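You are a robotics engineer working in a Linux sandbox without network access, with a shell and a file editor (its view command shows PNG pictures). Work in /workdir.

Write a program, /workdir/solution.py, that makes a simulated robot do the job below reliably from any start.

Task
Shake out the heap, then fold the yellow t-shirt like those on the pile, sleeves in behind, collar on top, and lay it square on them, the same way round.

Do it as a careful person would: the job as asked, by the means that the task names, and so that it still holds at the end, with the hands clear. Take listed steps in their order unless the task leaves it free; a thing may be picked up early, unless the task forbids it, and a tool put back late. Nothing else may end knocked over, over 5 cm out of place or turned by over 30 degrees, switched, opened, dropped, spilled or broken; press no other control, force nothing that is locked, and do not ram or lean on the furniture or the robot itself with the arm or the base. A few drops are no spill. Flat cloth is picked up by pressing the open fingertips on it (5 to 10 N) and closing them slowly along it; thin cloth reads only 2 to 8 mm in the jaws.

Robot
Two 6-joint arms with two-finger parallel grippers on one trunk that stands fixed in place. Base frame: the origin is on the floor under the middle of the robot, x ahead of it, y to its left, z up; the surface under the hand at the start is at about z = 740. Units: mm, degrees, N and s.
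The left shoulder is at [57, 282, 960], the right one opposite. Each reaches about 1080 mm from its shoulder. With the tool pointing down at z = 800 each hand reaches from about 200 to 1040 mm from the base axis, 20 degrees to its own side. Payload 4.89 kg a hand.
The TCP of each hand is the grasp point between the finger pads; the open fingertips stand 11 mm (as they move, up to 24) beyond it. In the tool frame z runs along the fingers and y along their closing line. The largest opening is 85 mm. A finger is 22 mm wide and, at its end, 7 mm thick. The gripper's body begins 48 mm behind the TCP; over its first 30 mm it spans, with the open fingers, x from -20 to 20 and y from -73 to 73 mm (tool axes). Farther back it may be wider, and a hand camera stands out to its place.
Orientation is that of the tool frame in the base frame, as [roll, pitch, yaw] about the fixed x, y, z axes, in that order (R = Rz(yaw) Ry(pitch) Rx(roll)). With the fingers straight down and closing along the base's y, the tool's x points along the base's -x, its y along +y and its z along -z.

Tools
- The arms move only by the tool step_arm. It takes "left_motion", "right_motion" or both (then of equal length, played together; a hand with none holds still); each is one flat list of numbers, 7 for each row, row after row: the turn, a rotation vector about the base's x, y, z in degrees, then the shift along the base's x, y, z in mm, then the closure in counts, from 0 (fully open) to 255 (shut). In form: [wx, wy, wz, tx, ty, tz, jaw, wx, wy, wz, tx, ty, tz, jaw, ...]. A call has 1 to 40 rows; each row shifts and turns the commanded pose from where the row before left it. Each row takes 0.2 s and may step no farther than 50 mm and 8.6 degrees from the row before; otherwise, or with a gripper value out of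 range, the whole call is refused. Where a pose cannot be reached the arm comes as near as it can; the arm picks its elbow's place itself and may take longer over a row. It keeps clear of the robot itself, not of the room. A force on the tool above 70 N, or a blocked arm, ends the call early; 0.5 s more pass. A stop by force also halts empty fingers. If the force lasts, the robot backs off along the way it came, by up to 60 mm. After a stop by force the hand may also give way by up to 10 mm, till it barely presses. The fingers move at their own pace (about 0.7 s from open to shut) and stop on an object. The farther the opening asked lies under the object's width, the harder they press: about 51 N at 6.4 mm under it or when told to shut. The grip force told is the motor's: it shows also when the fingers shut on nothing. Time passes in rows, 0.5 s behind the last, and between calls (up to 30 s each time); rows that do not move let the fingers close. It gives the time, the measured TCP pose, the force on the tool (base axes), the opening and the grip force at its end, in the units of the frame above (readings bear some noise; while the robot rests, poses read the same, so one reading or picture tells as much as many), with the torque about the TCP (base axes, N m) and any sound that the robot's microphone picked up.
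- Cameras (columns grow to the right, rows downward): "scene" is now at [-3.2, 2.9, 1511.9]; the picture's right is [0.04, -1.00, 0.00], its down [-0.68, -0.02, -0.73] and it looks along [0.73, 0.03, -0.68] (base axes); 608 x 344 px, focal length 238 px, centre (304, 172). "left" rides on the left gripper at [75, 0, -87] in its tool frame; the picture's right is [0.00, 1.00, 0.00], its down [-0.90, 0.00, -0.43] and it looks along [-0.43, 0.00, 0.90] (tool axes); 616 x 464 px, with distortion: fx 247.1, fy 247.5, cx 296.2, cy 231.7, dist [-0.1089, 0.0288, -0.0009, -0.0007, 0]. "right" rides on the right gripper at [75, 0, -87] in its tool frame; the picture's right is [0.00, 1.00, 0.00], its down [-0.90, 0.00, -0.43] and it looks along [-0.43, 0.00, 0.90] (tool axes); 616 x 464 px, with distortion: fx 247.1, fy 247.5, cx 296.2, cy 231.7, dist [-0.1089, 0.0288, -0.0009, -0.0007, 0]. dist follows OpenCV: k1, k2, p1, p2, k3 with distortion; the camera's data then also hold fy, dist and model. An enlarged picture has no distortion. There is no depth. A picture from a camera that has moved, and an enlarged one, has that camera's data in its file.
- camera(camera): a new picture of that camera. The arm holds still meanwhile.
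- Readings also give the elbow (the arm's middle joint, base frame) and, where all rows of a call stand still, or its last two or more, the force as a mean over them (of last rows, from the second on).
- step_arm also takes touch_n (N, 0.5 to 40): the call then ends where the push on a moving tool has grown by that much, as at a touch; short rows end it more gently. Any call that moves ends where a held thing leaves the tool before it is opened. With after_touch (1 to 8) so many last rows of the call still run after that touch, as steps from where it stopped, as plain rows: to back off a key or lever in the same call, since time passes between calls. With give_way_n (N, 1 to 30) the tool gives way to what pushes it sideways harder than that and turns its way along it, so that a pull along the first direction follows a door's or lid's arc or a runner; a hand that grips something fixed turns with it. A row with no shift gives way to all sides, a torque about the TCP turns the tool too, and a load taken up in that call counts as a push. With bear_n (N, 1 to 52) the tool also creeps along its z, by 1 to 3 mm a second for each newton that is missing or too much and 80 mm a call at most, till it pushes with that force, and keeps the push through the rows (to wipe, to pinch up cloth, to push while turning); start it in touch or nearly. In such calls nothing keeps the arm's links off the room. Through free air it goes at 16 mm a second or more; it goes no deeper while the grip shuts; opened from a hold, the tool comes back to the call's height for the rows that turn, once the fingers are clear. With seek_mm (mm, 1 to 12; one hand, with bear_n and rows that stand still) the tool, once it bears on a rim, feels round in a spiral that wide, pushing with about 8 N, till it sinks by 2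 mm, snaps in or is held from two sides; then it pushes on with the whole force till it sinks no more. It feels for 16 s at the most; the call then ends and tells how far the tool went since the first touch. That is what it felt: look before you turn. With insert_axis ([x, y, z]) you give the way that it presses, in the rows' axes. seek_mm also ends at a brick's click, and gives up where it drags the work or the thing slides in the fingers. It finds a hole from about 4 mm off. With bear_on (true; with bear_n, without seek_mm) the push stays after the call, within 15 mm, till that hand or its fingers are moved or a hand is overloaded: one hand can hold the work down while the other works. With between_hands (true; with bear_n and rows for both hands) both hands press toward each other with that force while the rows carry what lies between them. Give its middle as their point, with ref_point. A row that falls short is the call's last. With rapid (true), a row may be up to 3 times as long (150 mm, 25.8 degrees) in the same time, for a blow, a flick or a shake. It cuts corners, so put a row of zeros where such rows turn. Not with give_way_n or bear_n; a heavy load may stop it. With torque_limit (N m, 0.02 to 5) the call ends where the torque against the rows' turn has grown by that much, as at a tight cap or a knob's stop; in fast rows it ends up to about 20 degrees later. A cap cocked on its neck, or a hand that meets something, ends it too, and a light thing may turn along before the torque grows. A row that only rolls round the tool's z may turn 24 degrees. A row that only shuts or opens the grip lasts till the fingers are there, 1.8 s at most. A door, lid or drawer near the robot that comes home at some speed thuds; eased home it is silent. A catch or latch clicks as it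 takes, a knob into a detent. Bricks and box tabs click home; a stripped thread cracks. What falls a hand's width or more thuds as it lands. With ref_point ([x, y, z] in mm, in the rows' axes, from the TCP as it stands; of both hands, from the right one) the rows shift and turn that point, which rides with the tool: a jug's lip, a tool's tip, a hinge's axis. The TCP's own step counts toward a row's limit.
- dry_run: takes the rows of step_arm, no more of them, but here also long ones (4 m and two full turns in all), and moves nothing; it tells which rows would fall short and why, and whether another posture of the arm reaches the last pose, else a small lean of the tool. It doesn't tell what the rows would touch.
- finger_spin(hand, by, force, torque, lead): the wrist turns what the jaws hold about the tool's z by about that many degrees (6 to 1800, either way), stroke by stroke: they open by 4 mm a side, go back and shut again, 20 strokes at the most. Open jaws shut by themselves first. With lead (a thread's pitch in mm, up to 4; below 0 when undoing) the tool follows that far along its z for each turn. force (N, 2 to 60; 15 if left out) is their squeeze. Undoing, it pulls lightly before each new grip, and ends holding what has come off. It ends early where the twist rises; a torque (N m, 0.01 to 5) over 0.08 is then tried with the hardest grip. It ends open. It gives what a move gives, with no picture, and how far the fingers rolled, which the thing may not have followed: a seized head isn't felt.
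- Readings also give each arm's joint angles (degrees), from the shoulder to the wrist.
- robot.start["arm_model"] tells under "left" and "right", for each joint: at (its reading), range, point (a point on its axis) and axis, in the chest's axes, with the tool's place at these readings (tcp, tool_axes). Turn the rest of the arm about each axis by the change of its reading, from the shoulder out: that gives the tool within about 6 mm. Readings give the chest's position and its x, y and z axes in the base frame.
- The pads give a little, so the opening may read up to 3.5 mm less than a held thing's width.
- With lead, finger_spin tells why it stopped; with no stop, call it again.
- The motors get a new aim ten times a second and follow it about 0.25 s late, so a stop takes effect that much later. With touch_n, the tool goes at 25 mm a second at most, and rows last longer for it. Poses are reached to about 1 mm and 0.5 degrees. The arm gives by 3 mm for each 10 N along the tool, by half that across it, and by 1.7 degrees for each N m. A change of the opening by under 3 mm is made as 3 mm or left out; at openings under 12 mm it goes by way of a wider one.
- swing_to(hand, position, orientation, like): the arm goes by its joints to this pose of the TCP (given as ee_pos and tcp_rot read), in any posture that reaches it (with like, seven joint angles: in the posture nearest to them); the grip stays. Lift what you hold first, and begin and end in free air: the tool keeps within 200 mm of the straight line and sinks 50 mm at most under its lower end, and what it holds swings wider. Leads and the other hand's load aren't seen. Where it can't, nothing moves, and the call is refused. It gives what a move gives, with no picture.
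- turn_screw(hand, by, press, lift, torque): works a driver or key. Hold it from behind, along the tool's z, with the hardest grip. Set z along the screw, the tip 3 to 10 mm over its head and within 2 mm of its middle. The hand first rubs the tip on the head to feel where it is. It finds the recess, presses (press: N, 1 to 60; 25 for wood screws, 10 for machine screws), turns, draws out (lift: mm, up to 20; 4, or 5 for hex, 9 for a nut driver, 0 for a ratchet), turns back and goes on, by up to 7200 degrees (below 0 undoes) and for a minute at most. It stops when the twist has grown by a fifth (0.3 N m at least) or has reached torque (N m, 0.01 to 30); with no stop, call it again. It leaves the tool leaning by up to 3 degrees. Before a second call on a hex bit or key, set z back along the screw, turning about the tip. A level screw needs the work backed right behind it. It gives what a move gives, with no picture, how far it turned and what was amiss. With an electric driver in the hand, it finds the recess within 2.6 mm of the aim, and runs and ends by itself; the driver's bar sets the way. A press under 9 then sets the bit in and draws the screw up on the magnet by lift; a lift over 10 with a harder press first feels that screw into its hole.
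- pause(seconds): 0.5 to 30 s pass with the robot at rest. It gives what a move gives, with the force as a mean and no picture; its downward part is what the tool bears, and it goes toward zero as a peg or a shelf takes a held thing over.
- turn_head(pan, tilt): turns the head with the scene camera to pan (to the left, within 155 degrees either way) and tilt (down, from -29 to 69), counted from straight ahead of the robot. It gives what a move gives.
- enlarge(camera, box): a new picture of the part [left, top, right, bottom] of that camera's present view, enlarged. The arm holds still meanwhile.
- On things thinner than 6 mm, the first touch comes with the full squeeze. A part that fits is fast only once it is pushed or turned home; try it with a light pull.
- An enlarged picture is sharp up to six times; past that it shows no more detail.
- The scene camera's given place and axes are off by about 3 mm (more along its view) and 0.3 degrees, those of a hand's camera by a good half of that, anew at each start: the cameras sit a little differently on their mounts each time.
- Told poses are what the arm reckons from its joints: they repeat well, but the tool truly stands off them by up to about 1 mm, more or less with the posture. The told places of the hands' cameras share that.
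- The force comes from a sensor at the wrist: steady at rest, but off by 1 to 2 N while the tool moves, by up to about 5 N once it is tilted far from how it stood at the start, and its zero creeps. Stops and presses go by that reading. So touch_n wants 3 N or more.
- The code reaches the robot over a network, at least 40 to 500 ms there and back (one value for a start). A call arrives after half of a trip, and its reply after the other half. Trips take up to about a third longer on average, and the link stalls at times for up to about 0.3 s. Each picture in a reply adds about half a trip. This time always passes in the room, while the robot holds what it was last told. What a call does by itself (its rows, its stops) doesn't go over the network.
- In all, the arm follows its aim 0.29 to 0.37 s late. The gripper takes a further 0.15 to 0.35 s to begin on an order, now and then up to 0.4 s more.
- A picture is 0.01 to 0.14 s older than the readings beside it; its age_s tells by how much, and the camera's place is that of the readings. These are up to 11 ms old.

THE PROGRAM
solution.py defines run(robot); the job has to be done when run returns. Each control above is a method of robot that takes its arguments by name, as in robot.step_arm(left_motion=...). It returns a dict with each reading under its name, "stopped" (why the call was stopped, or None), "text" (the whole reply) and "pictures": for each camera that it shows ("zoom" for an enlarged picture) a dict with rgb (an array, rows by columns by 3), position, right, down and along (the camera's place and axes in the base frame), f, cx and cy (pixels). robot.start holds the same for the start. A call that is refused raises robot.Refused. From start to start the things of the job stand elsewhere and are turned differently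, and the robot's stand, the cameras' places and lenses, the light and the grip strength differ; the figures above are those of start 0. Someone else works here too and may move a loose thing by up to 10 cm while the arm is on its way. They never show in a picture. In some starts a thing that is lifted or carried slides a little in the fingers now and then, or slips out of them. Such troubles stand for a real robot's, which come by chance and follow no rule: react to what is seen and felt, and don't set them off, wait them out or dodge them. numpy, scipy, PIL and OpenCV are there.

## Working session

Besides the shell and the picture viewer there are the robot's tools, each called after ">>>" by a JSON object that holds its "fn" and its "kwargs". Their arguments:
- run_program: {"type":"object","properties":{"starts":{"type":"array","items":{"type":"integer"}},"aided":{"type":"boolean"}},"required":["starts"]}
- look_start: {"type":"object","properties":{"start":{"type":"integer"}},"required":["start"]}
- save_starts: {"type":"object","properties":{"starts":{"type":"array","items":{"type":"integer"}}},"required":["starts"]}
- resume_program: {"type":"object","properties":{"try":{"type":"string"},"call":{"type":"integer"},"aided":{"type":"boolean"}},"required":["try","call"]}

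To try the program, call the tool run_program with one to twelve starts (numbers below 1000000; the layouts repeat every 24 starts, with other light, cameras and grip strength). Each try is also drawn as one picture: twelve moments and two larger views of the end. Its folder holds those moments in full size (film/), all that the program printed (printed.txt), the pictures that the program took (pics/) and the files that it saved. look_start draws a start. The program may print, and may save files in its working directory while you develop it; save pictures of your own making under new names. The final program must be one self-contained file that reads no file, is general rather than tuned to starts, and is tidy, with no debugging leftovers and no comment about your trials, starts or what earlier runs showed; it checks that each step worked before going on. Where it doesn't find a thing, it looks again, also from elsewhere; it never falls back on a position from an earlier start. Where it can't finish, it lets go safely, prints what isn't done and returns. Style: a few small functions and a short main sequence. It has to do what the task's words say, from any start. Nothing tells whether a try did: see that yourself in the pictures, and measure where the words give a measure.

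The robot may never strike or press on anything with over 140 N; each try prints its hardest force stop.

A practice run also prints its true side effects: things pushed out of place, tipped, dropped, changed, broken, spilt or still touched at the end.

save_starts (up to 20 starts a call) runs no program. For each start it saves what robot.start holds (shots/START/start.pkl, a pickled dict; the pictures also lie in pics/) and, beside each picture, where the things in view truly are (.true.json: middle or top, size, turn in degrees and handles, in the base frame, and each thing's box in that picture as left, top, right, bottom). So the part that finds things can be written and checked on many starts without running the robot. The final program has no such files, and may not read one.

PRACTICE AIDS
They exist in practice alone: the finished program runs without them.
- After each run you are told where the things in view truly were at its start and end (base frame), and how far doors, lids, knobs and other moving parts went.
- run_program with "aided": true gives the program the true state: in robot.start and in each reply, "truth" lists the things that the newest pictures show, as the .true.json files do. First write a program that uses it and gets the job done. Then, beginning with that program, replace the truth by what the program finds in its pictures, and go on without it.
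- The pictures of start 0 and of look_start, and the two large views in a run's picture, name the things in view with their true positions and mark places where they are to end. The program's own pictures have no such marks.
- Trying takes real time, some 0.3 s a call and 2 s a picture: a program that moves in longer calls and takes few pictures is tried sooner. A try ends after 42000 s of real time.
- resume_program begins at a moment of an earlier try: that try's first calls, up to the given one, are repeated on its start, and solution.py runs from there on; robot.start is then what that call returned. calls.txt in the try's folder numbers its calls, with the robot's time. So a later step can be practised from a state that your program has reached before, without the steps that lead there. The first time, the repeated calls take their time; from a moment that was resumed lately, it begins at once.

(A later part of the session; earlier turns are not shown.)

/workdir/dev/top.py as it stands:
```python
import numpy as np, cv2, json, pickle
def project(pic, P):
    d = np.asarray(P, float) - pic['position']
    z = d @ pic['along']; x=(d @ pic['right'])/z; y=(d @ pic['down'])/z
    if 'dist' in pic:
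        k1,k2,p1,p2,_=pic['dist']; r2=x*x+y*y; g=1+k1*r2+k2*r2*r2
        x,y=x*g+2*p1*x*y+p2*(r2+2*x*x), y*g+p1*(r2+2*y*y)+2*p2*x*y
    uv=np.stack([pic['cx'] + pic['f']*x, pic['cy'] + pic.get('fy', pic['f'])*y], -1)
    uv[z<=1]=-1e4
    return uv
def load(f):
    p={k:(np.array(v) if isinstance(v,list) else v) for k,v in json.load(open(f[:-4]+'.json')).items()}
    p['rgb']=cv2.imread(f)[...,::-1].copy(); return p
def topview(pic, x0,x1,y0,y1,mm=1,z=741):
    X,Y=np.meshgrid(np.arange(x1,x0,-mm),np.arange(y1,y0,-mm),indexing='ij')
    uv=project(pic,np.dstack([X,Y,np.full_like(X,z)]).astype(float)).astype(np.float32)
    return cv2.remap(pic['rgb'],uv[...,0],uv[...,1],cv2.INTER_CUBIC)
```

View /workdir/dev/s2.png

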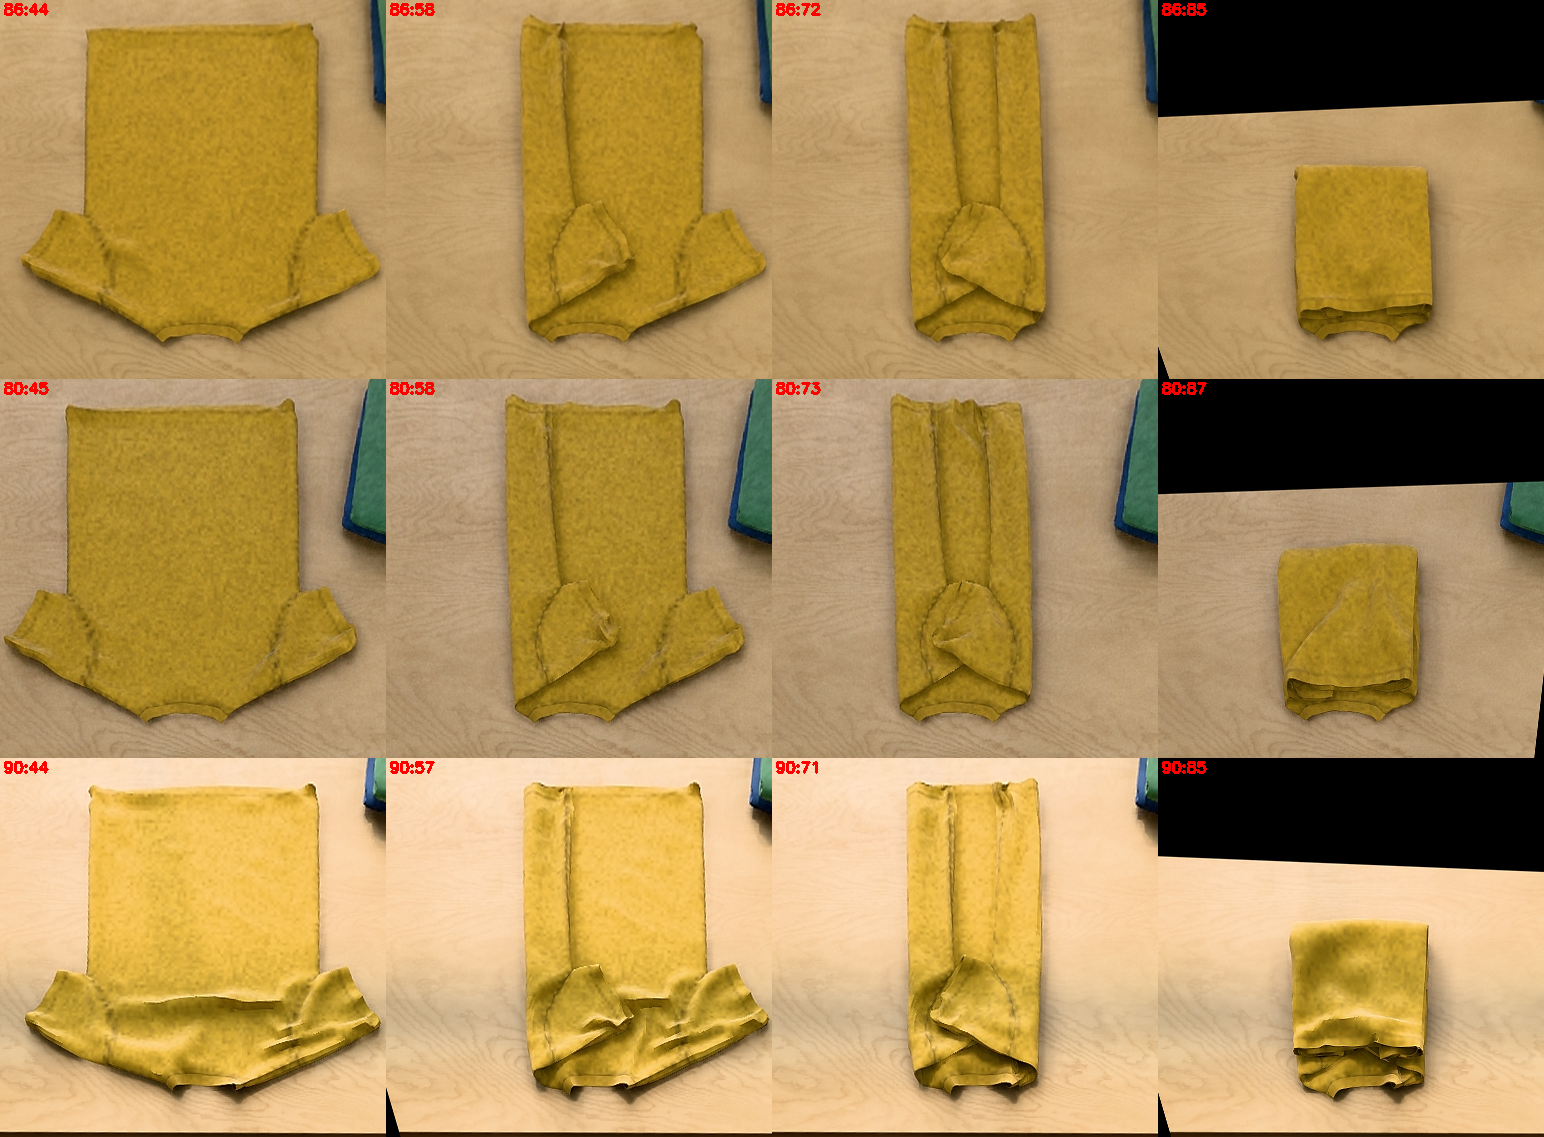

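```bash
cd /workdir && md5sum solution.py dev/main.py && wc -l solution.py && python3 -c "import ast;ast.parse(open('solution.py').read());print('ok')" && grep -nE "open\(|truth|imwrite|pickle|np\.load|np\.save|start [0-9]" solution.py; ls; sed -n 1,60p solution.py
```

```text
b1ea71d872df0d27769fe87e45ba426e  solution.py
b1ea71d872df0d27769fe87e45ba426e  dev/main.py
798 solution.py
ok
dev
pics
runs
shots
solution.py
start0
"""Shake out a t-shirt, fold it like those on the pile and lay it on them.

The shirt is spread face down with its collar toward the robot. Its sides are folded in, its hem is
laid just short of the collar, and the packet is carried by its fold and turned over onto the pile.
A pile that the left hand cannot reach is slid nearer for that, and then slid back. A look after each
step tells whether it worked. Units are mm and degrees; heights count from the table.
"""
from contextlib import suppress

import cv2
import numpy as np
from scipy import ndimage
from scipy.spatial.transform import Rotation

TABLE = 740.0
HANDS = ('left', 'right')
SIDE = {'left': 1, 'right': -1}
CROSSWISE = {'left': -90, 'right': 90}  # yaws that close the jaws along x, hand cameras outward
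FINGERTIP = 24                          # how far the shut fingers stand beyond the TCP
RAPID = 120                             # step of a row through free air
HEM_SHORT = 38                          # how far from the collar's tips the hem is laid
GRIP_HALF = 64                          # how far from its middle each hand holds the folded shirt
CELL = 2.0                              # pitch of the grid that pictures are laid onto
GRID = np.dstack(np.meshgrid(np.arange(140, 1160, CELL), np.arange(-760, 760, CELL), indexing='ij'))


class Trouble(Exception):
    """A step cannot go on."""


# ---------------------------------------------------------------- plane geometry

def vec(*values):
    return np.array(values, float)


def norm(v):
    return float(np.linalg.norm(v))


def unit(v):
    return v / max(norm(v), 1e-9)


def left_of(direction):
    return vec(-direction[1], direction[0])


def angle_of(direction):
    return float(np.degrees(np.arctan2(direction[1], direction[0])))


def heading(angle):
    return vec(np.cos(np.radians(angle)), np.sin(np.radians(angle)))


# ---------------------------------------------------------------- arms

def aim(xy=None, z=None, yaw=None, lean=None, gap=None):
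    """Fingertip place, yaw, lean of the fingers toward x and y, and opening; what is left out stays."""
```

```bash
cd /workdir && sed -n 60,430p solution.py
```

```text
    """Fingertip place, yaw, lean of the fingers toward x and y, and opening; what is left out stays."""
    values = np.full(7, np.nan)
    for where, value in zip((slice(0, 2), 2, 3, slice(4, 6), 6), (xy, z, yaw, lean, gap)):
        if value is not None:
            values[where] = value
    return values


def parked(hand):
    return aim((430, 470 * SIDE[hand]), 260, 0, (0, 0))


def abreast(centre, half, z, axis=(1, 0), lean_back=0, splay=0):
    """Aims for both hands on either side of the centre, their jaws closing along the axis."""
    return {hand: aim(centre + left_of(axis) * SIDE[hand] * half, z, angle_of(axis) + CROSSWISE[hand],
                      -vec(*axis) * lean_back - left_of(axis) * SIDE[hand] * splay) for hand in HANDS}


def finger_axis(lean):
    tilt = np.radians(norm(lean))
    return vec(*unit(lean) * np.sin(tilt), -np.cos(tilt))


def orientation(yaw, lean):
    upright = Rotation.from_euler('xyz', [180, 0, 180 + yaw], degrees=True)
    return Rotation.from_rotvec([lean[1], -lean[0], 0], degrees=True) * upright


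def arm_root(hand):
    return vec(60, 420 * SIDE[hand], 960 - TABLE)


def in_reach(hand, tip, lean):
    """Whether the wrist stays clear of its shoulder and the elbow keeps a bend."""
    fingers = finger_axis(lean)
    wrist = tip - 266 * fingers - arm_root(hand)
    if norm(wrist[:2]) < 300:
        return False
    plane = heading(angle_of(wrist) + SIDE[hand] * np.degrees(np.arcsin(134 / norm(wrist[:2]))))
    forearm_end = wrist - 100 * unit(np.cross(fingers, vec(*left_of(plane), 0)))
    return np.hypot(forearm_end[:2] @ plane, forearm_end[2]) < 804


def reachable_lean(hand, goal):
    """The lean nearest to the one asked for with which the arm reaches the goal."""
    out, asked = unit(goal[:2] - arm_root(hand)[:2]), goal[4:6]
    for change in sorted(range(-40, int(66 - asked @ out)), key=abs):
        along = asked @ out + change
        room = np.sqrt(max(0, max(55, norm(asked)) ** 2 - along ** 2))
        lean = out * along + left_of(out) * np.clip(asked @ left_of(out), -room, room)
        if in_reach(hand, goal[:3], lean):
            break
    return lean


def tool_pose(hand, goal):
    lean = reachable_lean(hand, goal)
    return goal[:3] + vec(0, 0, TABLE) - FINGERTIP * finger_axis(lean), orientation(goal[3], lean)


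def steps_between(poses, goals):
    """Each hand's turn and shift from one tool pose to another."""
    return {hand: vec(*(turn * poses[hand][1].inv()).as_rotvec(degrees=True), *(place - poses[hand][0]))
            for hand, (place, turn) in goals.items()}


def row_count(steps, most_mm, most_degrees):
    return int(np.ceil(max(1, *(max(norm(step[:3]) / most_degrees, norm(step[3:]) / most_mm)
                                for step in steps.values()))))


class Bot:
    """The robot, moved by aims."""

    def __init__(self, robot):
        self.robot, self.state = robot, robot.start
        self.scene = robot.start['pictures']['scene']
        self.scene_error = vec(0, 0)  # what the hand cameras add to places seen by the scene camera
        self.aims = {hand: vec(*self.measured(hand), self.gap(hand)) for hand in HANDS}

    def pose(self, hand):
        return vec(*self.state[hand + '_ee_pos']), Rotation.from_euler('xyz', self.state[hand + '_tcp_rot'], True)

    def measured(self, hand):
        place, turn = self.pose(hand)
        fingers = turn.apply([0, 0, 1])
        lean = unit(fingers[:2]) * np.degrees(np.arccos(min(1, -fingers[2])))
        yaw = (orientation(0, lean).inv() * turn).as_rotvec(degrees=True)[2]
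        return vec(*(place + FINGERTIP * fingers - vec(0, 0, TABLE)), -yaw, *lean)

    def xy(self, hand):
        return self.aims[hand][:2].copy()

    def gap(self, hand):
        return self.state[hand + '_finger_gap']

    def holds(self, hand):
        return self.aims[hand][6] == 0 and self.gap(hand) > 0.6

    def both_hold(self):
        return all(map(self.holds, HANDS))

    def span(self):
        return norm(self.xy('left') - self.xy('right'))

    def rows(self, legs, step):
        """The rows that lead through the legs, and the aims at their end."""
        aims = {hand: self.aims[hand] for hand in HANDS if any(hand in leg for leg in legs)}
        poses = {hand: self.pose(hand) for hand in aims}
        rows = {hand: [] for hand in aims}
        most_mm, most_degrees = (49.5, 8.5) if step < 50 else (149, 25.5)
        for leg in legs:
            goals = {hand: np.where(np.isnan(leg.get(hand, aim())), old, leg.get(hand, aim()))
                     for hand, old in aims.items()}
            whole = steps_between(poses, {hand: tool_pose(hand, goal) for hand, goal in goals.items()})
            count = row_count(whole, min(step, most_mm * 0.97), most_degrees * 0.95)
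            for share in np.arange(1, count + 1) / count:
                next_poses = {hand: tool_pose(hand, old + (goals[hand] - old) * share) for hand, old in aims.items()}
                steps, poses = steps_between(poses, next_poses), next_poses
                parts = row_count(steps, most_mm, most_degrees)
                for hand in aims:
                    closure = int(np.clip(round(255 - 3 * goals[hand][6]), 0, 255))
                    rows[hand] += [[*(steps[hand] / parts).tolist(), closure]] * parts
            aims = goals
        return rows, aims

    def move(self, *legs, step=49, **options):
        """Go through the legs, each a dict of aims by hand. Unless told to stop at a touch, it must arrive."""
        rows, aims = self.rows(legs, step)
        if step > 50:
            options['rapid'] = True
        for first in range(0, max(map(len, rows.values())), 40):
            motions = {hand + '_motion': sum(some[first:first + 40], []) for hand, some in rows.items()}
            self.state = self.robot.step_arm(**motions, **options)
            if self.state['stopped']:
                break
        miss = max(norm(self.measured(hand)[:3] - aims[hand][:3]) for hand in aims)
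        arrived = not self.state['stopped'] and miss < 25
        for hand, goal in aims.items():
            known = 3 if arrived else 6
            self.aims[hand] = vec(*self.measured(hand)[:known], *goal[known:])
        if not arrived and 'touch_n' not in options:
            raise Trouble(self.state['stopped'] or 'an arm fell short')

    def picture(self, hand):
        return self.robot.camera(camera=hand)['pictures'][hand]

    def enlarge(self, low, high):
        """An enlarged picture of the table between two corners."""
        pixels = project(self.scene, [(x, y, TABLE) for x in (low[0], high[0]) for y in (low[1], high[1])])
        size = self.scene['rgb'].shape[1::-1]
        box = [*np.clip(pixels.min(0), 0, vec(*size) - 20), *np.clip(pixels.max(0), 20, size)]
        return self.robot.enlarge(camera='scene', box=[int(edge) for edge in box])['pictures']['zoom']

    def turn_head(self, pan):
        self.state = self.robot.turn_head(pan=pan, tilt=self.state['head pan, tilt'][1])
        self.scene = self.picture('scene')


# ---------------------------------------------------------------- seeing

def project(picture, points):
    """Pixel coordinates of points in the base frame."""
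    rays = np.asarray(points, float) - picture['position']
    depth = np.maximum(rays @ picture['along'], 1)
    x, y = rays @ picture['right'] / depth, rays @ picture['down'] / depth
    k1, k2 = picture.get('dist', (0, 0))[:2]
    r2 = np.minimum(x * x + y * y, 4)
    scale = 1 + k1 * r2 + k2 * r2 * r2
    return np.stack([picture['cx'] + picture['f'] * x * scale,
                     picture['cy'] + picture.get('fy', picture['f']) * y * scale], -1)


def main_patch(mask, bridge=1):
    """The largest patch of a mask together with those within some cells of it, holes filled."""
    labels, count = ndimage.label(ndimage.binary_dilation(mask, iterations=bridge))
    if count:
        mask = mask & (labels == np.argmax(np.bincount(labels[mask])))
    return ndimage.binary_fill_holes(ndimage.binary_closing(mask, iterations=3))


class View:
    """A picture laid onto the table's grid at some height and sorted by colour."""

    def __init__(self, picture, height=3, error=(0, 0)):
        pixels = project(picture, np.dstack([GRID - error, np.full(GRID.shape[:2], TABLE + height)]))
        u, v = pixels.clip(-9, 9999).astype(np.float32).transpose(2, 0, 1)
        rgb = picture['rgb'].astype(np.float32)
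        if 'dist' in picture:
            rgb = rgb[:250]  # a hand camera sees its own fingers below this row
        self.seen = (u >= 1) & (v >= 1) & (u < rgb.shape[1] - 2) & (v < rgb.shape[0] - 2)
        r, g, b = rgb.transpose(2, 0, 1)
        table = rgb[(r + g + b > 300) & (r > 1.2 * b) & (b > 0.6 * g) & (r > g)]
        balance = vec(215, 190, 150) / np.median(table, 0) if len(table) > 500 else 1
        r, g, b = (cv2.remap(cv2.GaussianBlur(rgb, (0, 0), 0.8), u, v, cv2.INTER_LINEAR) * balance).transpose(2, 0, 1)
        tint = 2 * g - r - b
        self.yellow = ndimage.binary_opening(
            self.seen & (tint > np.minimum(30, 0.2 * (g + 60))) & (r > 0.93 * g) & (g > 1.33 * b))
        self.wood = self.seen & (tint < 25) & (r > 1.2 * b) & (r > g) & (r > 110)
        self.green = ndimage.binary_opening(self.seen & (g > 1.15 * r + 4) & (g > 0.97 * b), iterations=2)
        self.cloth = main_patch(self.yellow, 5)
        self.points = GRID[self.cloth]

    def shows_print(self):
        """Whether the print on the shirt's front can be seen."""
        return ndimage.binary_opening(self.cloth & ~self.yellow & ~self.wood, iterations=2).sum() * CELL ** 2 > 1200

    def corners(self, arm=8):
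        """The corners of the shirt's outline, each with the direction into the cloth."""
        found = []
        for outline in cv2.findContours(self.cloth.astype(np.uint8), cv2.RETR_EXTERNAL, cv2.CHAIN_APPROX_NONE)[0]:
            if len(outline) < 6 * arm:
                continue
            j, i = outline[:, 0].T
            points = ndimage.gaussian_filter1d(GRID[i, j], 1, axis=0, mode='wrap')
            chords = np.array([np.roll(points, shift, 0) - points for shift in (arm, -arm)])
            chords /= np.linalg.norm(chords, axis=2, keepdims=True).clip(1e-6)
            inward = chords.sum(0)
            probes = np.round((points + 4 * inward - GRID[0, 0]) / CELL).astype(int).T
            convex = ndimage.map_coordinates(self.cloth, probes, order=0)
            sharp = np.where(convex, chords.prod(0).sum(1), -1)
            cut = ndimage.maximum_filter1d(~ndimage.binary_erosion(self.seen, iterations=2)[i, j], arm + 1, mode='wrap')
            peaks = (sharp == ndimage.maximum_filter1d(sharp, 2 * arm + 1, mode='wrap')) & (sharp > -0.75) & ~cut
            found += [(points[k] - 2 * unit(inward[k]), unit(inward[k])) for k in np.flatnonzero(peaks)]
        return found

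    def edge(self, point, out, reach=40):
        """Where the cloth ends on the line from the point outward."""
        rays = self.points - point
        band = rays[(np.abs(rays @ left_of(out)) < 8) & (np.abs(rays @ out) < reach)] @ out
        return point + out * np.percentile(band, 98) if len(band) else point

    def shift_to(self, close, spot, most=11):
        """The shift that lays this outline onto a closer view around the spot; None if they do not fit."""
        i, j = np.nonzero((close.yellow | close.wood) & (np.linalg.norm(GRID - spot, axis=2) < 70))
        if len(i) < 500:
            return None
        padded, yellow = np.pad(self.cloth, most), close.yellow[i, j]
        costs = {(di, dj): np.mean(padded[i + most - di, j + most - dj] != yellow) + np.hypot(di, dj) * 0.0012
                 for di in range(-most, most + 1) for dj in range(-most, most + 1)}
        best = min(costs, key=costs.get)
        return vec(*best) * CELL if costs[best] < 0.06 and norm(best) * CELL < 17 else None


class Shape:
    """Frame and measures of an outline, taken from the direction in which it ends most like a rectangle."""

    def __init__(self, points, around=0, depth=150):
        def fill(angle):
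            along = points @ heading(angle)
            end = points[along > along.max() - depth] @ left_of(heading(angle))
            return len(end) * CELL ** 2 / (depth * (np.ptp(end) + CELL))

        angle = max(around + np.arange(-30, 31, 2), key=fill)
        self.points, self.fill, self.axis = points, fill(angle), heading(angle)
        for _ in range(2):
            stations = (points @ self.axis).max() - np.linspace(25, depth, 8)
            slope = np.polyfit(stations, [np.mean(self.sides(at - 4, at + 4)) for at in stations], 1)[0]
            self.axis = heading(angle_of(self.axis) + np.clip(np.degrees(slope), -3, 3))
        along = points @ self.axis
        self.left = left_of(self.axis)
        self.near, self.far = along.min(), np.percentile(along[along > along.max() - depth], 98) + depth * 0.02
        sides = self.sides(self.far - depth, self.far - 20)
        self.length, self.width, self.middle = self.far - self.near, np.ptp(sides) / 0.98, np.mean(sides)
        self.span = np.ptp(self.sides(self.near, self.far))

    def sides(self, start, end):
        """How far the outline reaches to the right and to the left between two stations of the axis."""
        along = self.points @ self.axis
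        band = self.points[(along > start) & (along < end)] @ left_of(self.axis)
        return np.percentile(band, [1, 99]) if len(band) else vec(0, 0)

    def at(self, along, aside, middle=None):
        return self.axis * along + self.left * (aside + (self.middle if middle is None else middle))

    def fits(self, **limits):
        return self.fill > 0.85 and all(low < getattr(self, name) < high for name, (low, high) in limits.items())


class Pile:
    """The top shirt of the pile; its axis points to the collar, where the outline is notched.

    Given a place, it is the whole stack there, the yellow shirt included.
    """

    def __init__(self, picture, height=40, place=None):
        view = View(picture, height - 3)
        mask = view.green & (GRID[..., 0] < 1120)
        if place is not None:
            mask = (view.green | view.yellow) & (np.linalg.norm(GRID - place, axis=2) < 200)
        points = GRID[main_patch(mask)]
        if len(points) * CELL ** 2 < 20000:
            raise Trouble('the pile is not in view')
        centre, size, angle = cv2.minAreaRect(points.astype(np.float32))
        self.centre, self.height, self.length, self.width = vec(*centre), height, max(size), min(size)
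        axis = heading(angle + (90 if size[1] > size[0] else 0))
        axis *= np.sign(axis[0])
        far, near = (np.sum(sign * (points - centre) @ axis > self.length / 2 - 22) for sign in (1, -1))
        self.axis = -axis if near < 0.8 * far else axis
        self.lane = max(0, self.centre[1] + 325)  # the y along which the shirt is folded, clear of the pile

    def faces(self):
        """The inward normal of each side, with the pile's size along it."""
        return [(sign * normal, size) for sign in (1, -1)
                for normal, size in ((self.axis, self.length), (left_of(self.axis), self.width))]


def find(bot, what):
    """Apply `what` to a picture of the whole table; where it fails, turn the head and look again."""
    for pan in (-20, 20, 0):
        with suppress(Trouble):
            return what(bot.enlarge((340, -680), (1040, 520)))
        bot.turn_head(pan)
    return what(bot.enlarge((200, -750), (1150, 750)))


def shirt_box(picture):
    points = View(picture).points
    if len(points) * CELL ** 2 < 12000:
        raise Trouble('the shirt is not in view')
    return points.min(0) - 70, points.max(0) + 70


def look(bot):
    """An enlarged view of the shirt."""
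    return View(bot.enlarge(*find(bot, shirt_box)), error=bot.scene_error)


def from_above(bot, place):
    """A picture of the place from the right hand, which is parked afterwards."""
    bot.move({'right': aim(place + vec(0, 30), 300, 90, (0, 0))}, step=RAPID)
    picture = bot.picture('right')
    bot.move({'right': parked('right')}, step=RAPID)
    return picture


# ---------------------------------------------------------------- handling the pile

def measure_pile(bot, pile):
    """Feel the pile's height with the right hand, then take its pose from above."""
    bot.move({'right': aim(pile.centre, 200, 90, (0, 0), 0)}, {'right': aim(z=85)}, step=RAPID)
    bot.move({'right': aim(z=5)}, step=5, touch_n=3)
    height = bot.aims['right'][2] + 1
    if height < 15:
        raise Trouble('the pile has moved')
    bot.move({'right': aim(z=height + 60)}, step=RAPID)
    pile = Pile(from_above(bot, pile.centre), height)
    if pile.axis[0] < 0.5:
        raise Trouble('the pile lies turned too far for the hands to lay the shirt on it')
    return pile


def push_pile(bot, pile, shift):
    """Slide the pile with the open jaws of the right hand, set low behind it and in line with its middle.

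    The wrist leans away from what lies on top, but never out beyond the table's right edge.
    """
    normal, size = max(pile.faces(), key=lambda face: face[0] @ shift)
    way = normal + left_of(normal) * np.clip(shift @ left_of(normal) / (shift @ normal), -0.6, 0.6)
    lean = -5 if normal[1] > 0.7 else 20
    start = pile.centre - way * (size / 2 + 14 - 0.4 * lean)
    end = start + way * (shift @ normal)
    yaw = (angle_of(normal) + 135) % 180 - 135
    bot.move({'right': aim(start - normal * 26, 150, yaw, normal * lean, 78)}, {'right': aim(z=50)}, step=RAPID)
    bot.move({'right': aim(z=-2)}, step=5, touch_n=4)
    low = bot.aims['right'][2]
    if low > 15:
        raise Trouble('there is no room for the fingers beside the pile')
    bot.move({'right': aim(start, low + 1)}, {'right': aim(end, low + 1, lean=normal * lean)}, step=20)
    bot.move({'right': aim(gap=85)})
    bot.move({'right': aim(end - normal * 20)}, {'right': aim(z=150)}, step=RAPID)
```

```bash
cd /workdir && sed -n 430,800p solution.py
```

```text
    bot.move({'right': aim(end - normal * 20)}, {'right': aim(z=150)}, step=RAPID)


def lean_over(pile, shift=(0, 0)):
    """How far the left hand has to lean to let the packet hang over the pile's far edge, were that shifted."""
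    tip = pile.centre + shift + pile.axis * (pile.length / 2 + 22) + left_of(pile.axis) * GRIP_HALF
    return norm(reachable_lean('left', vec(*tip, pile.height + 200, 0, 0, 0, 0)))


def bring_near(bot, pile):
    """Where the left hand cannot reach over the pile, slide it by the shortest way until it can."""
    for _ in range(2):
        if lean_over(pile) <= 42:
            break
        shifts = [heading(angle_of(pile.axis) + slant) * way
                  for way in range(30, 400, 10) for slant in range(90, 121, 5)]
        shift = next((shift for shift in shifts if lean_over(pile, shift) <= 32), shifts[-1])
        push_pile(bot, pile, shift)
        pile = Pile(from_above(bot, pile.centre + shift), pile.height)
    return pile


def push_home(bot, pile, home):
    """Slide the pile back to where it stood."""
    for _ in range(3):
        if norm(home.centre - pile.centre) < 22:
            return
        try:
            push_pile(bot, pile, home.centre - pile.centre)
        except Trouble:
            let_go(bot)
        pile = Pile(from_above(bot, home.centre), pile.height, home.centre)
        pile.length, pile.width = home.length, home.width  # from above, the packet makes the stack look larger
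    if norm(home.centre - pile.centre) > 40:
        print('Not done: the pile does not stand where it stood.')


# ---------------------------------------------------------------- handling cloth
# A spot is a point on the cloth's edge and the direction into the cloth; spots come in dicts by hand.

def hover(bot, spots, yaws, gap):
    """Bring the hands over their spots, the farther one higher so that the arms may cross."""
    def over(hand, edge, inward):
        yaw = yaws[hand] + (angle_of(inward) - yaws[hand]) % 180 - 90
        return aim(edge + inward * 6, np.interp(edge[0], (500, 800), (85, 130)), yaw, (0, 0), gap)

    bot.move({hand: over(hand, *spot) for hand, spot in spots.items()}, step=RAPID)


def check_unmoved(bot, view):
    now = View(bot.enlarge(view.points.min(0) - 70, view.points.max(0) + 70), error=bot.scene_error)
    if np.sum((now.yellow != view.yellow) & (now.yellow | now.wood)) > 0.15 * view.cloth.sum():
        raise Trouble('the shirt has moved')


def refine(bot, view, spots):
    """The spots as the cameras of the hands over them place them."""
    closes = {hand: View(bot.picture(hand)) for hand in spots}
    shifts = {hand: view.shift_to(closes[hand], edge) for hand, (edge, _) in spots.items()}
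    shifts = {hand: shift for hand, shift in shifts.items() if shift is not None}
    if len(shifts) < len(spots):
        check_unmoved(bot, view)
    mean = np.mean(list(shifts.values()) or [vec(0, 0)], 0)
    bot.scene_error = bot.scene_error + mean
    return {hand: (closes[hand].edge(edge + shifts.get(hand, mean), -inward), inward)
            for hand, (edge, inward) in spots.items()}


def pinch(bot, spots, deep, outside=10, height=2, tilt=0):
    """Press the open jaws down astride the edge and close them toward the inner finger.

    On a thick stack, a tilt keeps the outer finger low enough to gather the bottom layer.
    """
    def jaws(gap, z):
        lean = tilt * (1.8 - 0.8 * gap / opening)
        z += (gap / 2 + 4) * np.sin(np.radians(lean)) + np.sqrt(57 ** 2 - (gap / 2 - 5) ** 2) - 57
        return {hand: aim(edge + inward * (deep - gap / 2), z, yaws[hand], inward * lean, gap)
                for hand, (edge, inward) in spots.items()}

    opening = deep + outside
    yaws = {hand: bot.aims[hand][3] + (angle_of(inward) - bot.aims[hand][3]) % 180 - 90
            for hand, (_, inward) in spots.items()}
    gaps = [opening] * 3 + [*np.linspace(opening, 14, int(opening / 9)), 0]
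    bot.move(jaws(opening, height + 30), jaws(opening, height))
    bot.move(*[jaws(gap, height) for gap in gaps], bear_n=8 if tilt else 7)
    if not all(map(bot.holds, spots)):
        raise Trouble('a hand came up empty')


def take_edges(bot, view, spots, yaws, deep, outside=10, **how):
    hover(bot, spots, yaws, deep + outside)
    pinch(bot, refine(bot, view, spots), deep, outside, **how)


def best_corner(view, score):
    corners = view.corners()
    if not corners:
        raise Trouble('the shirt shows no corner')
    return max(corners, key=lambda corner: score(corner[0]))


def take_corner(bot, view, hand, score, deep):
    """Go to the corner that scores highest, and pinch the best one that the hand's camera finds there."""
    spot = best_corner(view, score)
    hover(bot, {hand: spot}, {hand: -25 * SIDE[hand]}, deep + 10)
    close = [corner for corner in View(bot.picture(hand)).corners() if norm(corner[0] - spot[0]) < 50]
    if not close:
        check_unmoved(bot, view)
    pinch(bot, {hand: max(close or [spot], key=lambda corner: score(corner[0]))}, deep)


def draw_out(bot, view):
    """Draw a heap out by the corner that sticks out most on its left, and take the corner farthest from that."""
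    middle = view.points.mean(0)
    take_corner(bot, view, 'left', lambda tip: norm(tip - middle) + 2 * tip @ heading(105), 20)
    grip = bot.xy('left')
    end = np.clip(grip + 330 * unit(grip - middle + vec(25, 0)), (420, -100), (850, 520))
    bot.move({'left': aim(z=40)}, {'left': aim(grip + (end - grip) * 0.36, 55)}, {'left': aim(end, 35)})
    take_corner(bot, look(bot), 'right', lambda tip: norm(tip - end), 26)


def take_cuffs(bot, view, shape):
    """Take a shirt that lies open by its cuffs.

    Where it ends in its hem, they are the outermost corners. Where it lies doubled aslant,
    they are its far tip and the corner farthest from that.
    """
    if shape.fits(width=(280, 360)):
        tips = [best_corner(view, lambda tip: tip @ (SIDE[hand] * shape.left - shape.axis / 4))[0] for hand in HANDS]
    else:
        far_tip = best_corner(view, lambda tip: tip[0])[0]
        tips = sorted([far_tip, best_corner(view, lambda tip: norm(tip - far_tip))[0]], key=angle_of, reverse=True)
    for hand, cuff in zip(HANDS, tips):
        take_corner(bot, view, hand, lambda tip: -norm(tip - cuff), 24)


def lay_across(bot, lane):
    """Lay out a shirt that has slipped from one hand, so that each end lies within one hand's reach."""
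    empty, hand = sorted(HANDS, key=bot.gap)
    bot.move({empty: parked(empty)}, step=RAPID)
    bot.move({hand: aim((520, lane - 120 * SIDE[hand]), 450)}, {hand: aim((440, lane + 250 * SIDE[hand]), 14)})


def fold_over(bot, shifts, arch, height, lean_back, splay=0):
    """Carry the held edge over in an arch, each hand by its shift, the fingers turning to face the fold.

    If it slips from one hand, the other one carries it back.
    """
    starts = {hand: bot.xy(hand) for hand in shifts}
    legs = []
    for part in np.arange(1, 9) / 8:
        way = (1 - np.cos(np.pi * part)) / 4 + part / 2
        rise = arch * np.sqrt(max(0, way * (1 - way)))
        legs.append({hand: aim(starts[hand] + shift * way, 2 + rise * norm(shift) + height * min(1, 3 * part),
                               lean=-(unit(shift) * lean_back + vec(0, SIDE[hand] * splay)) * part)
                     for hand, shift in shifts.items()})
    bot.move(*legs)
    if not bot.both_hold():
        bot.move(*legs[-2::-1], {hand: aim(starts[hand], 10, lean=(0, 0)) for hand in shifts})
        raise Trouble('the cloth has slipped from a hand')


def release(bot, gap=24):
    """Open the jaws, draw them back along the fingers, and park the hands."""
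    def way_out(hand):
        z, lean = bot.aims[hand][2], bot.aims[hand][4:6]
        fingers = finger_axis(reachable_lean(hand, bot.aims[hand]))
        z += 0.35 * gap * norm(fingers[:2])
        xy, top = bot.xy(hand) - 35 * fingers[:2], z - 35 * fingers[2]
        aside = aim((np.clip(xy[0], 430, 760), xy[1] + 110 * SIDE[hand]), max(190, z), lean=(0, 0))
        return [aim(z=z, gap=gap), aim(xy, top, lean=lean * 0.85), aim(xy, top + 50, lean=lean * 0.5),
                aside, parked(hand)]

    legs = [dict(zip(HANDS, aims)) for aims in zip(*map(way_out, HANDS))]
    bot.move(legs[0])
    bot.move(*legs[1:], step=RAPID)


def let_go(bot):
    """Lower whatever is held, open the jaws and park the hands, if need be one at a time."""
    holding = list(filter(bot.holds, HANDS))
    if holding:
        with suppress(Trouble):
            bot.move({hand: aim(z=min(70, bot.aims[hand][2])) for hand in holding})
    with suppress(Trouble):
        return release(bot, gap=40)
    for hand in HANDS + HANDS[:1]:
        with suppress(Trouble):
            bot.move({hand: aim(z=200, lean=(0, 0))}, {hand: parked(hand)})


# ---------------------------------------------------------------- the steps

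def shake_out(bot, view, shape, pile):
    """Take the shirt by two corners, stretch it between the hands, shake it, and lay it down."""
    def both(x, z):
        return abreast(vec(x, pile.lane), half, z)

    if len(view.points) * CELL ** 2 < 1.6 * pile.length * pile.width:
        draw_out(bot, view)
    else:
        take_cuffs(bot, view, shape)
    half = max(bot.span() / 2, 215)
    bot.move({hand: aim(z=60) for hand in HANDS}, both(620, 450))
    half = 300
    bot.move(both(620, 450), step=10, touch_n=3)
    half = bot.span() / 2 - 8
    bot.move(both(620, 450), *[both(720, 500), both(620, 430)] * 2, both(620, 430), step=149)
    if bot.both_hold():
        bot.move(both(850, 400), both(460, 45), both(425, 14), step=60)
    else:
        lay_across(bot, pile.lane)
    release(bot)


def spread(bot, view, shape, pile):
    """Lift the hem and lay the shirt out to its full length.

    A top that lies folded over, as the shaking leaves it, falls forward on the way up;
    in any other case the whole shirt is lifted clear.
    """
    def both(x, z, lean_back=0):
        return abreast(vec(x, pile.lane), half, z, lean_back=lean_back)

    corners = {hand: shape.at(shape.far, SIDE[hand] * (shape.width / 2 - 16)) for hand in HANDS}
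    take_edges(bot, view, {hand: (view.edge(corner, shape.axis, 25), -shape.axis) for hand, corner in corners.items()},
               CROSSWISE, 22)
    half = bot.span() / 2 + 3
    length = shape.length - 22 if shape.length < 350 and shape.near < 430 else 2 * pile.length - 12
    near = max(390, np.mean([bot.xy(hand)[0] for hand in HANDS]) - length)
    bot.move(both(near + 0.85 * length, 0.35 * length), both(near + 0.45 * length, 0.8 * length),
             both(near - 30, length + 12))
    bot.move(both(530, 270), both(780, 45, 40), both(800, 11, 50))
    release(bot)


def fold_side(bot, view, shape, pile, side):
    """Fold one side in by its hem corner and its sleeve, to leave the pile's width."""
    half, out = pile.width / 2 + 3, side * shape.left
    middle = shape.middle if side > 0 else shape.middle + shape.width / 2 - half
    top = view.points[view.points @ shape.axis < shape.near + shape.length / 2]
    cuff = top[top @ out > (top @ out).max() - 14].mean(0)
    edges = (view.edge(shape.at(shape.far - 22, side * 155, middle), out), view.edge(cuff, out))
    spots = {hand: (edge, -out) for hand, edge in zip(HANDS[::side], edges)}
    take_edges(bot, view, spots, dict.fromkeys(HANDS, 0), 22)
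    fold_over(bot, {hand: -2 * out * (edge @ out - side * middle - half - 20) for hand, (edge, _) in spots.items()},
              arch=0.7, height=10 if side > 0 else 13, lean_back=50)
    release(bot)


def fold_left(bot, view, shape, pile):
    fold_side(bot, view, shape, pile, 1)


def fold_right(bot, view, shape, pile):
    fold_side(bot, view, shape, pile, -1)


def fold_hem(bot, view, shape, pile):
    """Lay the hem just short of the collar."""
    spots = {hand: (view.edge(shape.at(shape.far, SIDE[hand] * GRIP_HALF), shape.axis), -shape.axis)
             for hand in HANDS}
    take_edges(bot, view, spots, CROSSWISE, 26, height=4.5)
    half, middle = bot.span() / 2 + 1, np.mean(shape.sides(shape.near + 40, shape.near + 90))
    shifts = {hand: shape.at(shape.near + HEM_SHORT + 22, SIDE[hand] * half, middle) - bot.xy(hand) for hand in HANDS}
    fold_over(bot, shifts, arch=0.6, height=16, lean_back=45, splay=5)
    release(bot, gap=28)


def turn_over(bot, view, shape, pile):
    """Take the packet by its fold, let it hang, and lay it on the pile toward the robot, collar first."""
    def lifted(back, up):
        return abreast(grip - axis * back * hang, half, up * hang, axis, splay=3)

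    def laid(ahead, up, lean):
        return abreast(goal + pile.axis * ahead, half, pile.height + up, pile.axis, -lean, splay=6)

    axis, middle = shape.axis, np.mean(shape.sides(shape.far - 80, shape.far - 30))
    spots = {hand: (view.edge(shape.at(shape.far, SIDE[hand] * GRIP_HALF, middle), axis), -axis) for hand in HANDS}
    take_edges(bot, view, spots, CROSSWISE, 30, outside=14, height=3, tilt=8)
    if min(map(bot.gap, HANDS)) < 4:
        raise Trouble('a hand has missed the lower layers')
    grip, half = (bot.xy('left') + bot.xy('right')) / 2, bot.span() / 2 + 2
    hang = grip @ axis - shape.near - 4
    goal = pile.centre - pile.axis * (hang / 2 - 10)
    bot.move(lifted(0.04, 0.2), lifted(0.2, 0.55), lifted(0.55, 0.9), lifted(0.7, 1 + (pile.height + 30) / hang),
             laid(hang + 20, hang + 30, 20))
    if not bot.both_hold():
        bot.move(lifted(0.7, 1 + (pile.height + 30) / hang))
        raise Trouble('the packet has slipped from a hand')
    bot.move(laid(hang + 15, hang - 5, 20), laid(hang / 2 + 32, hang / 2 + 12, 25))
    bot.move(laid(45, 28, 35), laid(0, 14, 35), step=30)
    release(bot, gap=30)


def lies_square(bot, pile):
    """Whether the shirt's edges lie within 25 mm of the pile's."""
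    points = View(from_above(bot, pile.centre), pile.height + 8).points - pile.centre
    return len(points) > 0 and all(abs(np.percentile(points @ normal, 99.8) - size / 2) < 25
                                   for normal, size in pile.faces())


def lay_on_pile(bot, view, shape, pile):
    """Turn the packet onto the pile and leave the pile where it stood. Tells whether the packet lies square."""
    home = measure_pile(bot, pile)
    pile = bring_near(bot, home)
    try:
        turn_over(bot, view, shape, pile)
        return lies_square(bot, pile)
    except Trouble:
        let_go(bot)
        raise
    finally:
        push_home(bot, pile, home)


# Each step, with the measures that the shirt must have for it to begin.
STEPS = (
    (shake_out, {}),
    (spread, dict(length=(270, 480), width=(295, 345), span=(330, 540))),
    (fold_left, dict(length=(410, 480), width=(295, 345), span=(345, 540))),
    (fold_right, dict(length=(410, 480), width=(220, 285), span=(265, 345))),
    (fold_hem, dict(length=(410, 480), width=(160, 220), span=(160, 240))),
    (lay_on_pile, dict(length=(190, 280), width=(160, 220), span=(160, 240))),
)


def fitting_stage(stage, view, shape, tried):
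    """The last stage up to this one that the shirt is ready for. Spreading is not tried three times running."""
    for earlier in range(stage, 0, -1):
        step, limits = STEPS[earlier]
        if step is fold_left and view.shows_print():
            break
        if shape.fits(**limits) and not (step is spread and tried[-2:] == [spread] * 2):
            return earlier
    return 0


def fold_and_lay(bot):
    """Work through the steps, looking before each whether the last one has worked."""
    stage, tried = 0, []
    while len(tried) < len(STEPS) + 8:
        pile, view = find(bot, Pile), look(bot)
        shape = Shape(view.points)
        stage = fitting_stage(stage, view, shape, tried)
        step = STEPS[stage][0]
        tried.append(step)
        try:
            square = step(bot, view, shape, pile)
        except Trouble as trouble:
            print(f'{step.__name__}: {trouble}')
            let_go(bot)
            continue
        if step is lay_on_pile:
            return square
        stage += 1
    raise Trouble(f'the shirt is not folded and on the pile; the last step tried was {step.__name__}')


def run(robot):
    bot = Bot(robot)
    try:
        bot.move({hand: parked(hand) for hand in HANDS}, step=RAPID)
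        if not fold_and_lay(bot):
            raise Trouble('the shirt does not lie square on the pile')
        print('The shirt lies folded on the pile.')
    except (Trouble, robot.Refused) as trouble:
        let_go(bot)
        print(f'Not done: {trouble}.')
```

```bash
cd /workdir && ls -lt dev | head -25; ls runs | tail -16; d=$(ls -d runs/*023* | head -1); echo $d; ls $d | head -30
```

```text
total 12788
-rw-r--r-- 1 agent agent 2366797 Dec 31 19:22 s2.png
-rw-r--r-- 1 agent agent    2341 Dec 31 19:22 skew.py
-rw-r--r-- 1 agent agent 1695898 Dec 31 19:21 s.png
-rw-r--r-- 1 agent agent    1676 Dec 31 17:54 meas.py
-rw-r--r-- 1 agent agent   36350 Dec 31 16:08 main.py
-rw-r--r-- 1 agent agent     874 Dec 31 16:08 looks.py
-rw-r--r-- 1 agent agent    2686 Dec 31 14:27 faults.py
-rw-r--r-- 1 agent agent   35679 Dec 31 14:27 main_v5.py
-rw-r--r-- 1 agent agent    1543 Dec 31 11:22 c4.py
-rw-r--r-- 1 agent agent   33955 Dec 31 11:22 main_v4.py
-rw-r--r-- 1 agent agent    1107 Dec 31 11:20 c3.py
-rw-r--r-- 1 agent agent    1113 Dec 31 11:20 c2.py
-rw-r--r-- 1 agent agent    1295 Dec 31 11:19 c1.py
-rw-r--r-- 1 agent agent   33766 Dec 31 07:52 main_v3.py
-rw-r--r-- 1 agent agent     596 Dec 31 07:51 ends.py
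-rw-r--r-- 1 agent agent    4805 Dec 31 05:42 mock2.py
-rw-r--r-- 1 agent agent   33477 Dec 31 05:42 main_v2.py
-rw-r--r-- 1 agent agent     575 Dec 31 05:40 mk.py
-rw-r--r-- 1 agent agent    1012 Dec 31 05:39 score.py
-rw-r--r-- 1 agent agent    5996 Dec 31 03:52 x5.py
-rw-r--r-- 1 agent agent    3301 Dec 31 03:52 wrap.py
-rw-r--r-- 1 agent agent    2213 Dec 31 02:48 mock.py
-rw-r--r-- 1 agent agent   31594 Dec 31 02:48 main_v1.py
-rw-r--r-- 1 agent agent    2198 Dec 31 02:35 x4.py
022_start65
022_start68
022_start69
022_start71
023_start50
023_start72
023_start78
023_start80
023_start83
023_start84
023_start85
023_start86
023_start88
023_start90
023_start91
023_start94
runs/023_start50
calls.txt
film
film.png
pics
printed.txt
solution.py
```

```bash
cd /workdir && cat dev/meas.py dev/ends.py; for s in 78 80 83 84 85 86 88 90 91 94; do echo "== $s"; tail -3 runs/023_start$s/printed.txt; cmp runs/023_start$s/solution.py solution.py; done; ls runs/023_start90/pics | tail -6; ls runs/023_start90/film; ls -ld --time-style=full-iso runs/022_* runs/023_* | awk '{print $7,$9}'
```

```text
import sys,glob,json,numpy as np,cv2
sys.path[:0]=['/workdir','/workdir/dev']
from solution import *
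from top import load
num=lambda f:int(f.split('/')[-1][:3])
def notch(P,axis):
    """lateral middle of the collar: between the two tips at the end that axis points to"""
    a,l=P@axis,P@left_of(axis); bins=np.arange(l.min(),l.max(),3); top=np.array([a[(l>=b)&(l<b+3)].max(initial=-1e9) for b in bins])
    best=max(((top[i]+top[j]-2*np.median(top[i+6:j-5])+0.5*(top[i]+top[j]),i,j) for i in range(len(bins)) for j in range(i+30,min(i+43,len(bins)))))
    return (bins[best[1]]+bins[best[2]])/2+1.5
for t in sys.argv[1:]:
  for d in sorted(glob.glob(f'runs/{t}_start*'),key=lambda d:int(d.split('start')[1])):
    F=[f[:-5]+'.png' for f in sorted(glob.glob(d+'/pics/*_right.json'))[1:] if json.load(open(f))['position'][2]>1120]
    if not F: continue
    L=max(num(f) for f in glob.glob(d+'/pics/*_left.png')); before=[f for f in F if num(f)<L][-1]; after=[f for f in F if num(f)>L][0]
    pile=Pile(load(before),41); a,l=pile.axis,left_of(pile.axis); c=pile.centre+2*a; pic=load(after)
    pts=lambda z: View(pic,z).points-c
    near=np.percentile(pts(60)@a,0.3); P=pts(45); far=np.percentile(P@a,99.8); Q=pts(52)
    band=lambda lo,hi: np.percentile((Q@l)[(Q@a>lo)&(Q@a<hi)],[0.5,99.5])
    top,mid,bot=band(50,80),band(-40,50),band(-100,-70); col=notch(P,a)
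    print(d[5:],f'near {near+114.5:+.0f} far {far-114.5:+.0f} | length {far-near-229:+.0f} | right/left beyond pile: top {-top[0]-94.5:+.0f}/{top[1]-94.5:+.0f} mid {-mid[0]-94.5:+.0f}/{mid[1]-94.5:+.0f} fold {-bot[0]-94.5:+.0f}/{bot[1]-94.5:+.0f} | collar off pile {col:+.0f}, off packet {col-top.mean():+.0f}')
import sys,glob,re,json,subprocess,os
# ends.py TRY [index] : an overhead picture of each start, top-down around the place under the camera
t=sys.argv[1]; A=[]
for d in sorted(glob.glob(f'runs/{t}_start*'),key=lambda d:int(d.split('start')[1])):
    F=[f for f in sorted(glob.glob(d+'/pics/*_right.json'))[1:] if json.load(open(f))['position'][2]>1120]
    if not F: continue
    f=F[int(sys.argv[2]) if len(sys.argv)>2 else -1]; p=json.load(open(f))['position']
    A.append(f"{f[:-5]}.png,{p[0]:.0f},{p[1]+45:.0f}")

subprocess.run(['python3','dev/td.py','dev/s.png','4','145','1.15','793']+A)
== 78
The shirt lies folded on the pile.
== 80
The shirt lies folded on the pile.
== 83
The shirt lies folded on the pile.
== 84
The shirt lies folded on the pile.
== 85
The shirt lies folded on the pile.
== 86
The shirt lies folded on the pile.
== 88
The shirt lies folded on the pile.
== 90
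The shirt lies folded on the pile.
== 91
The shirt lies folded on the pile.
== 94
The shirt lies folded on the pile.
107_zoom.json
107_zoom.png
119_right.json
119_right.png
128_right.json
128_right.png
00_0s.png
01_13s.png
02_32s.png
03_44s.png
04_57s.png
05_77s.png
06_89s.png
07_107s.png
08_121s.png
09_135s.png
10_162s.png
11_172s.png
17:24:04.674232737 runs/022_start49
17:23:40.242231707 runs/022_start51
17:17:23.874215832 runs/022_start52
17:20:44.102224278 runs/022_start53
17:20:05.802222662 runs/022_start55
17:18:35.502218853 runs/022_start57
17:15:56.258212137 runs/022_start58
17:15:58.350212225 runs/022_start63
17:21:14.458225558 runs/022_start65
17:23:51.714232191 runs/022_start68
17:19:25.042220943 runs/022_start69
17:21:54.934227265 runs/022_start71
19:15:26.282514556 runs/023_start50
19:14:12.162511430 runs/023_start72
19:09:55.658500611 runs/023_start78
19:08:20.070496580 runs/023_start80
19:08:12.954496279 runs/023_start83
19:14:17.554511658 runs/023_start84
19:13:15.034509021 runs/023_start85
19:11:38.330504942 runs/023_start86
19:15:33.538514863 runs/023_start88
19:10:45.042502694 runs/023_start90
19:11:49.366505407 runs/023_start91
19:13:38.254510000 runs/023_start94
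```

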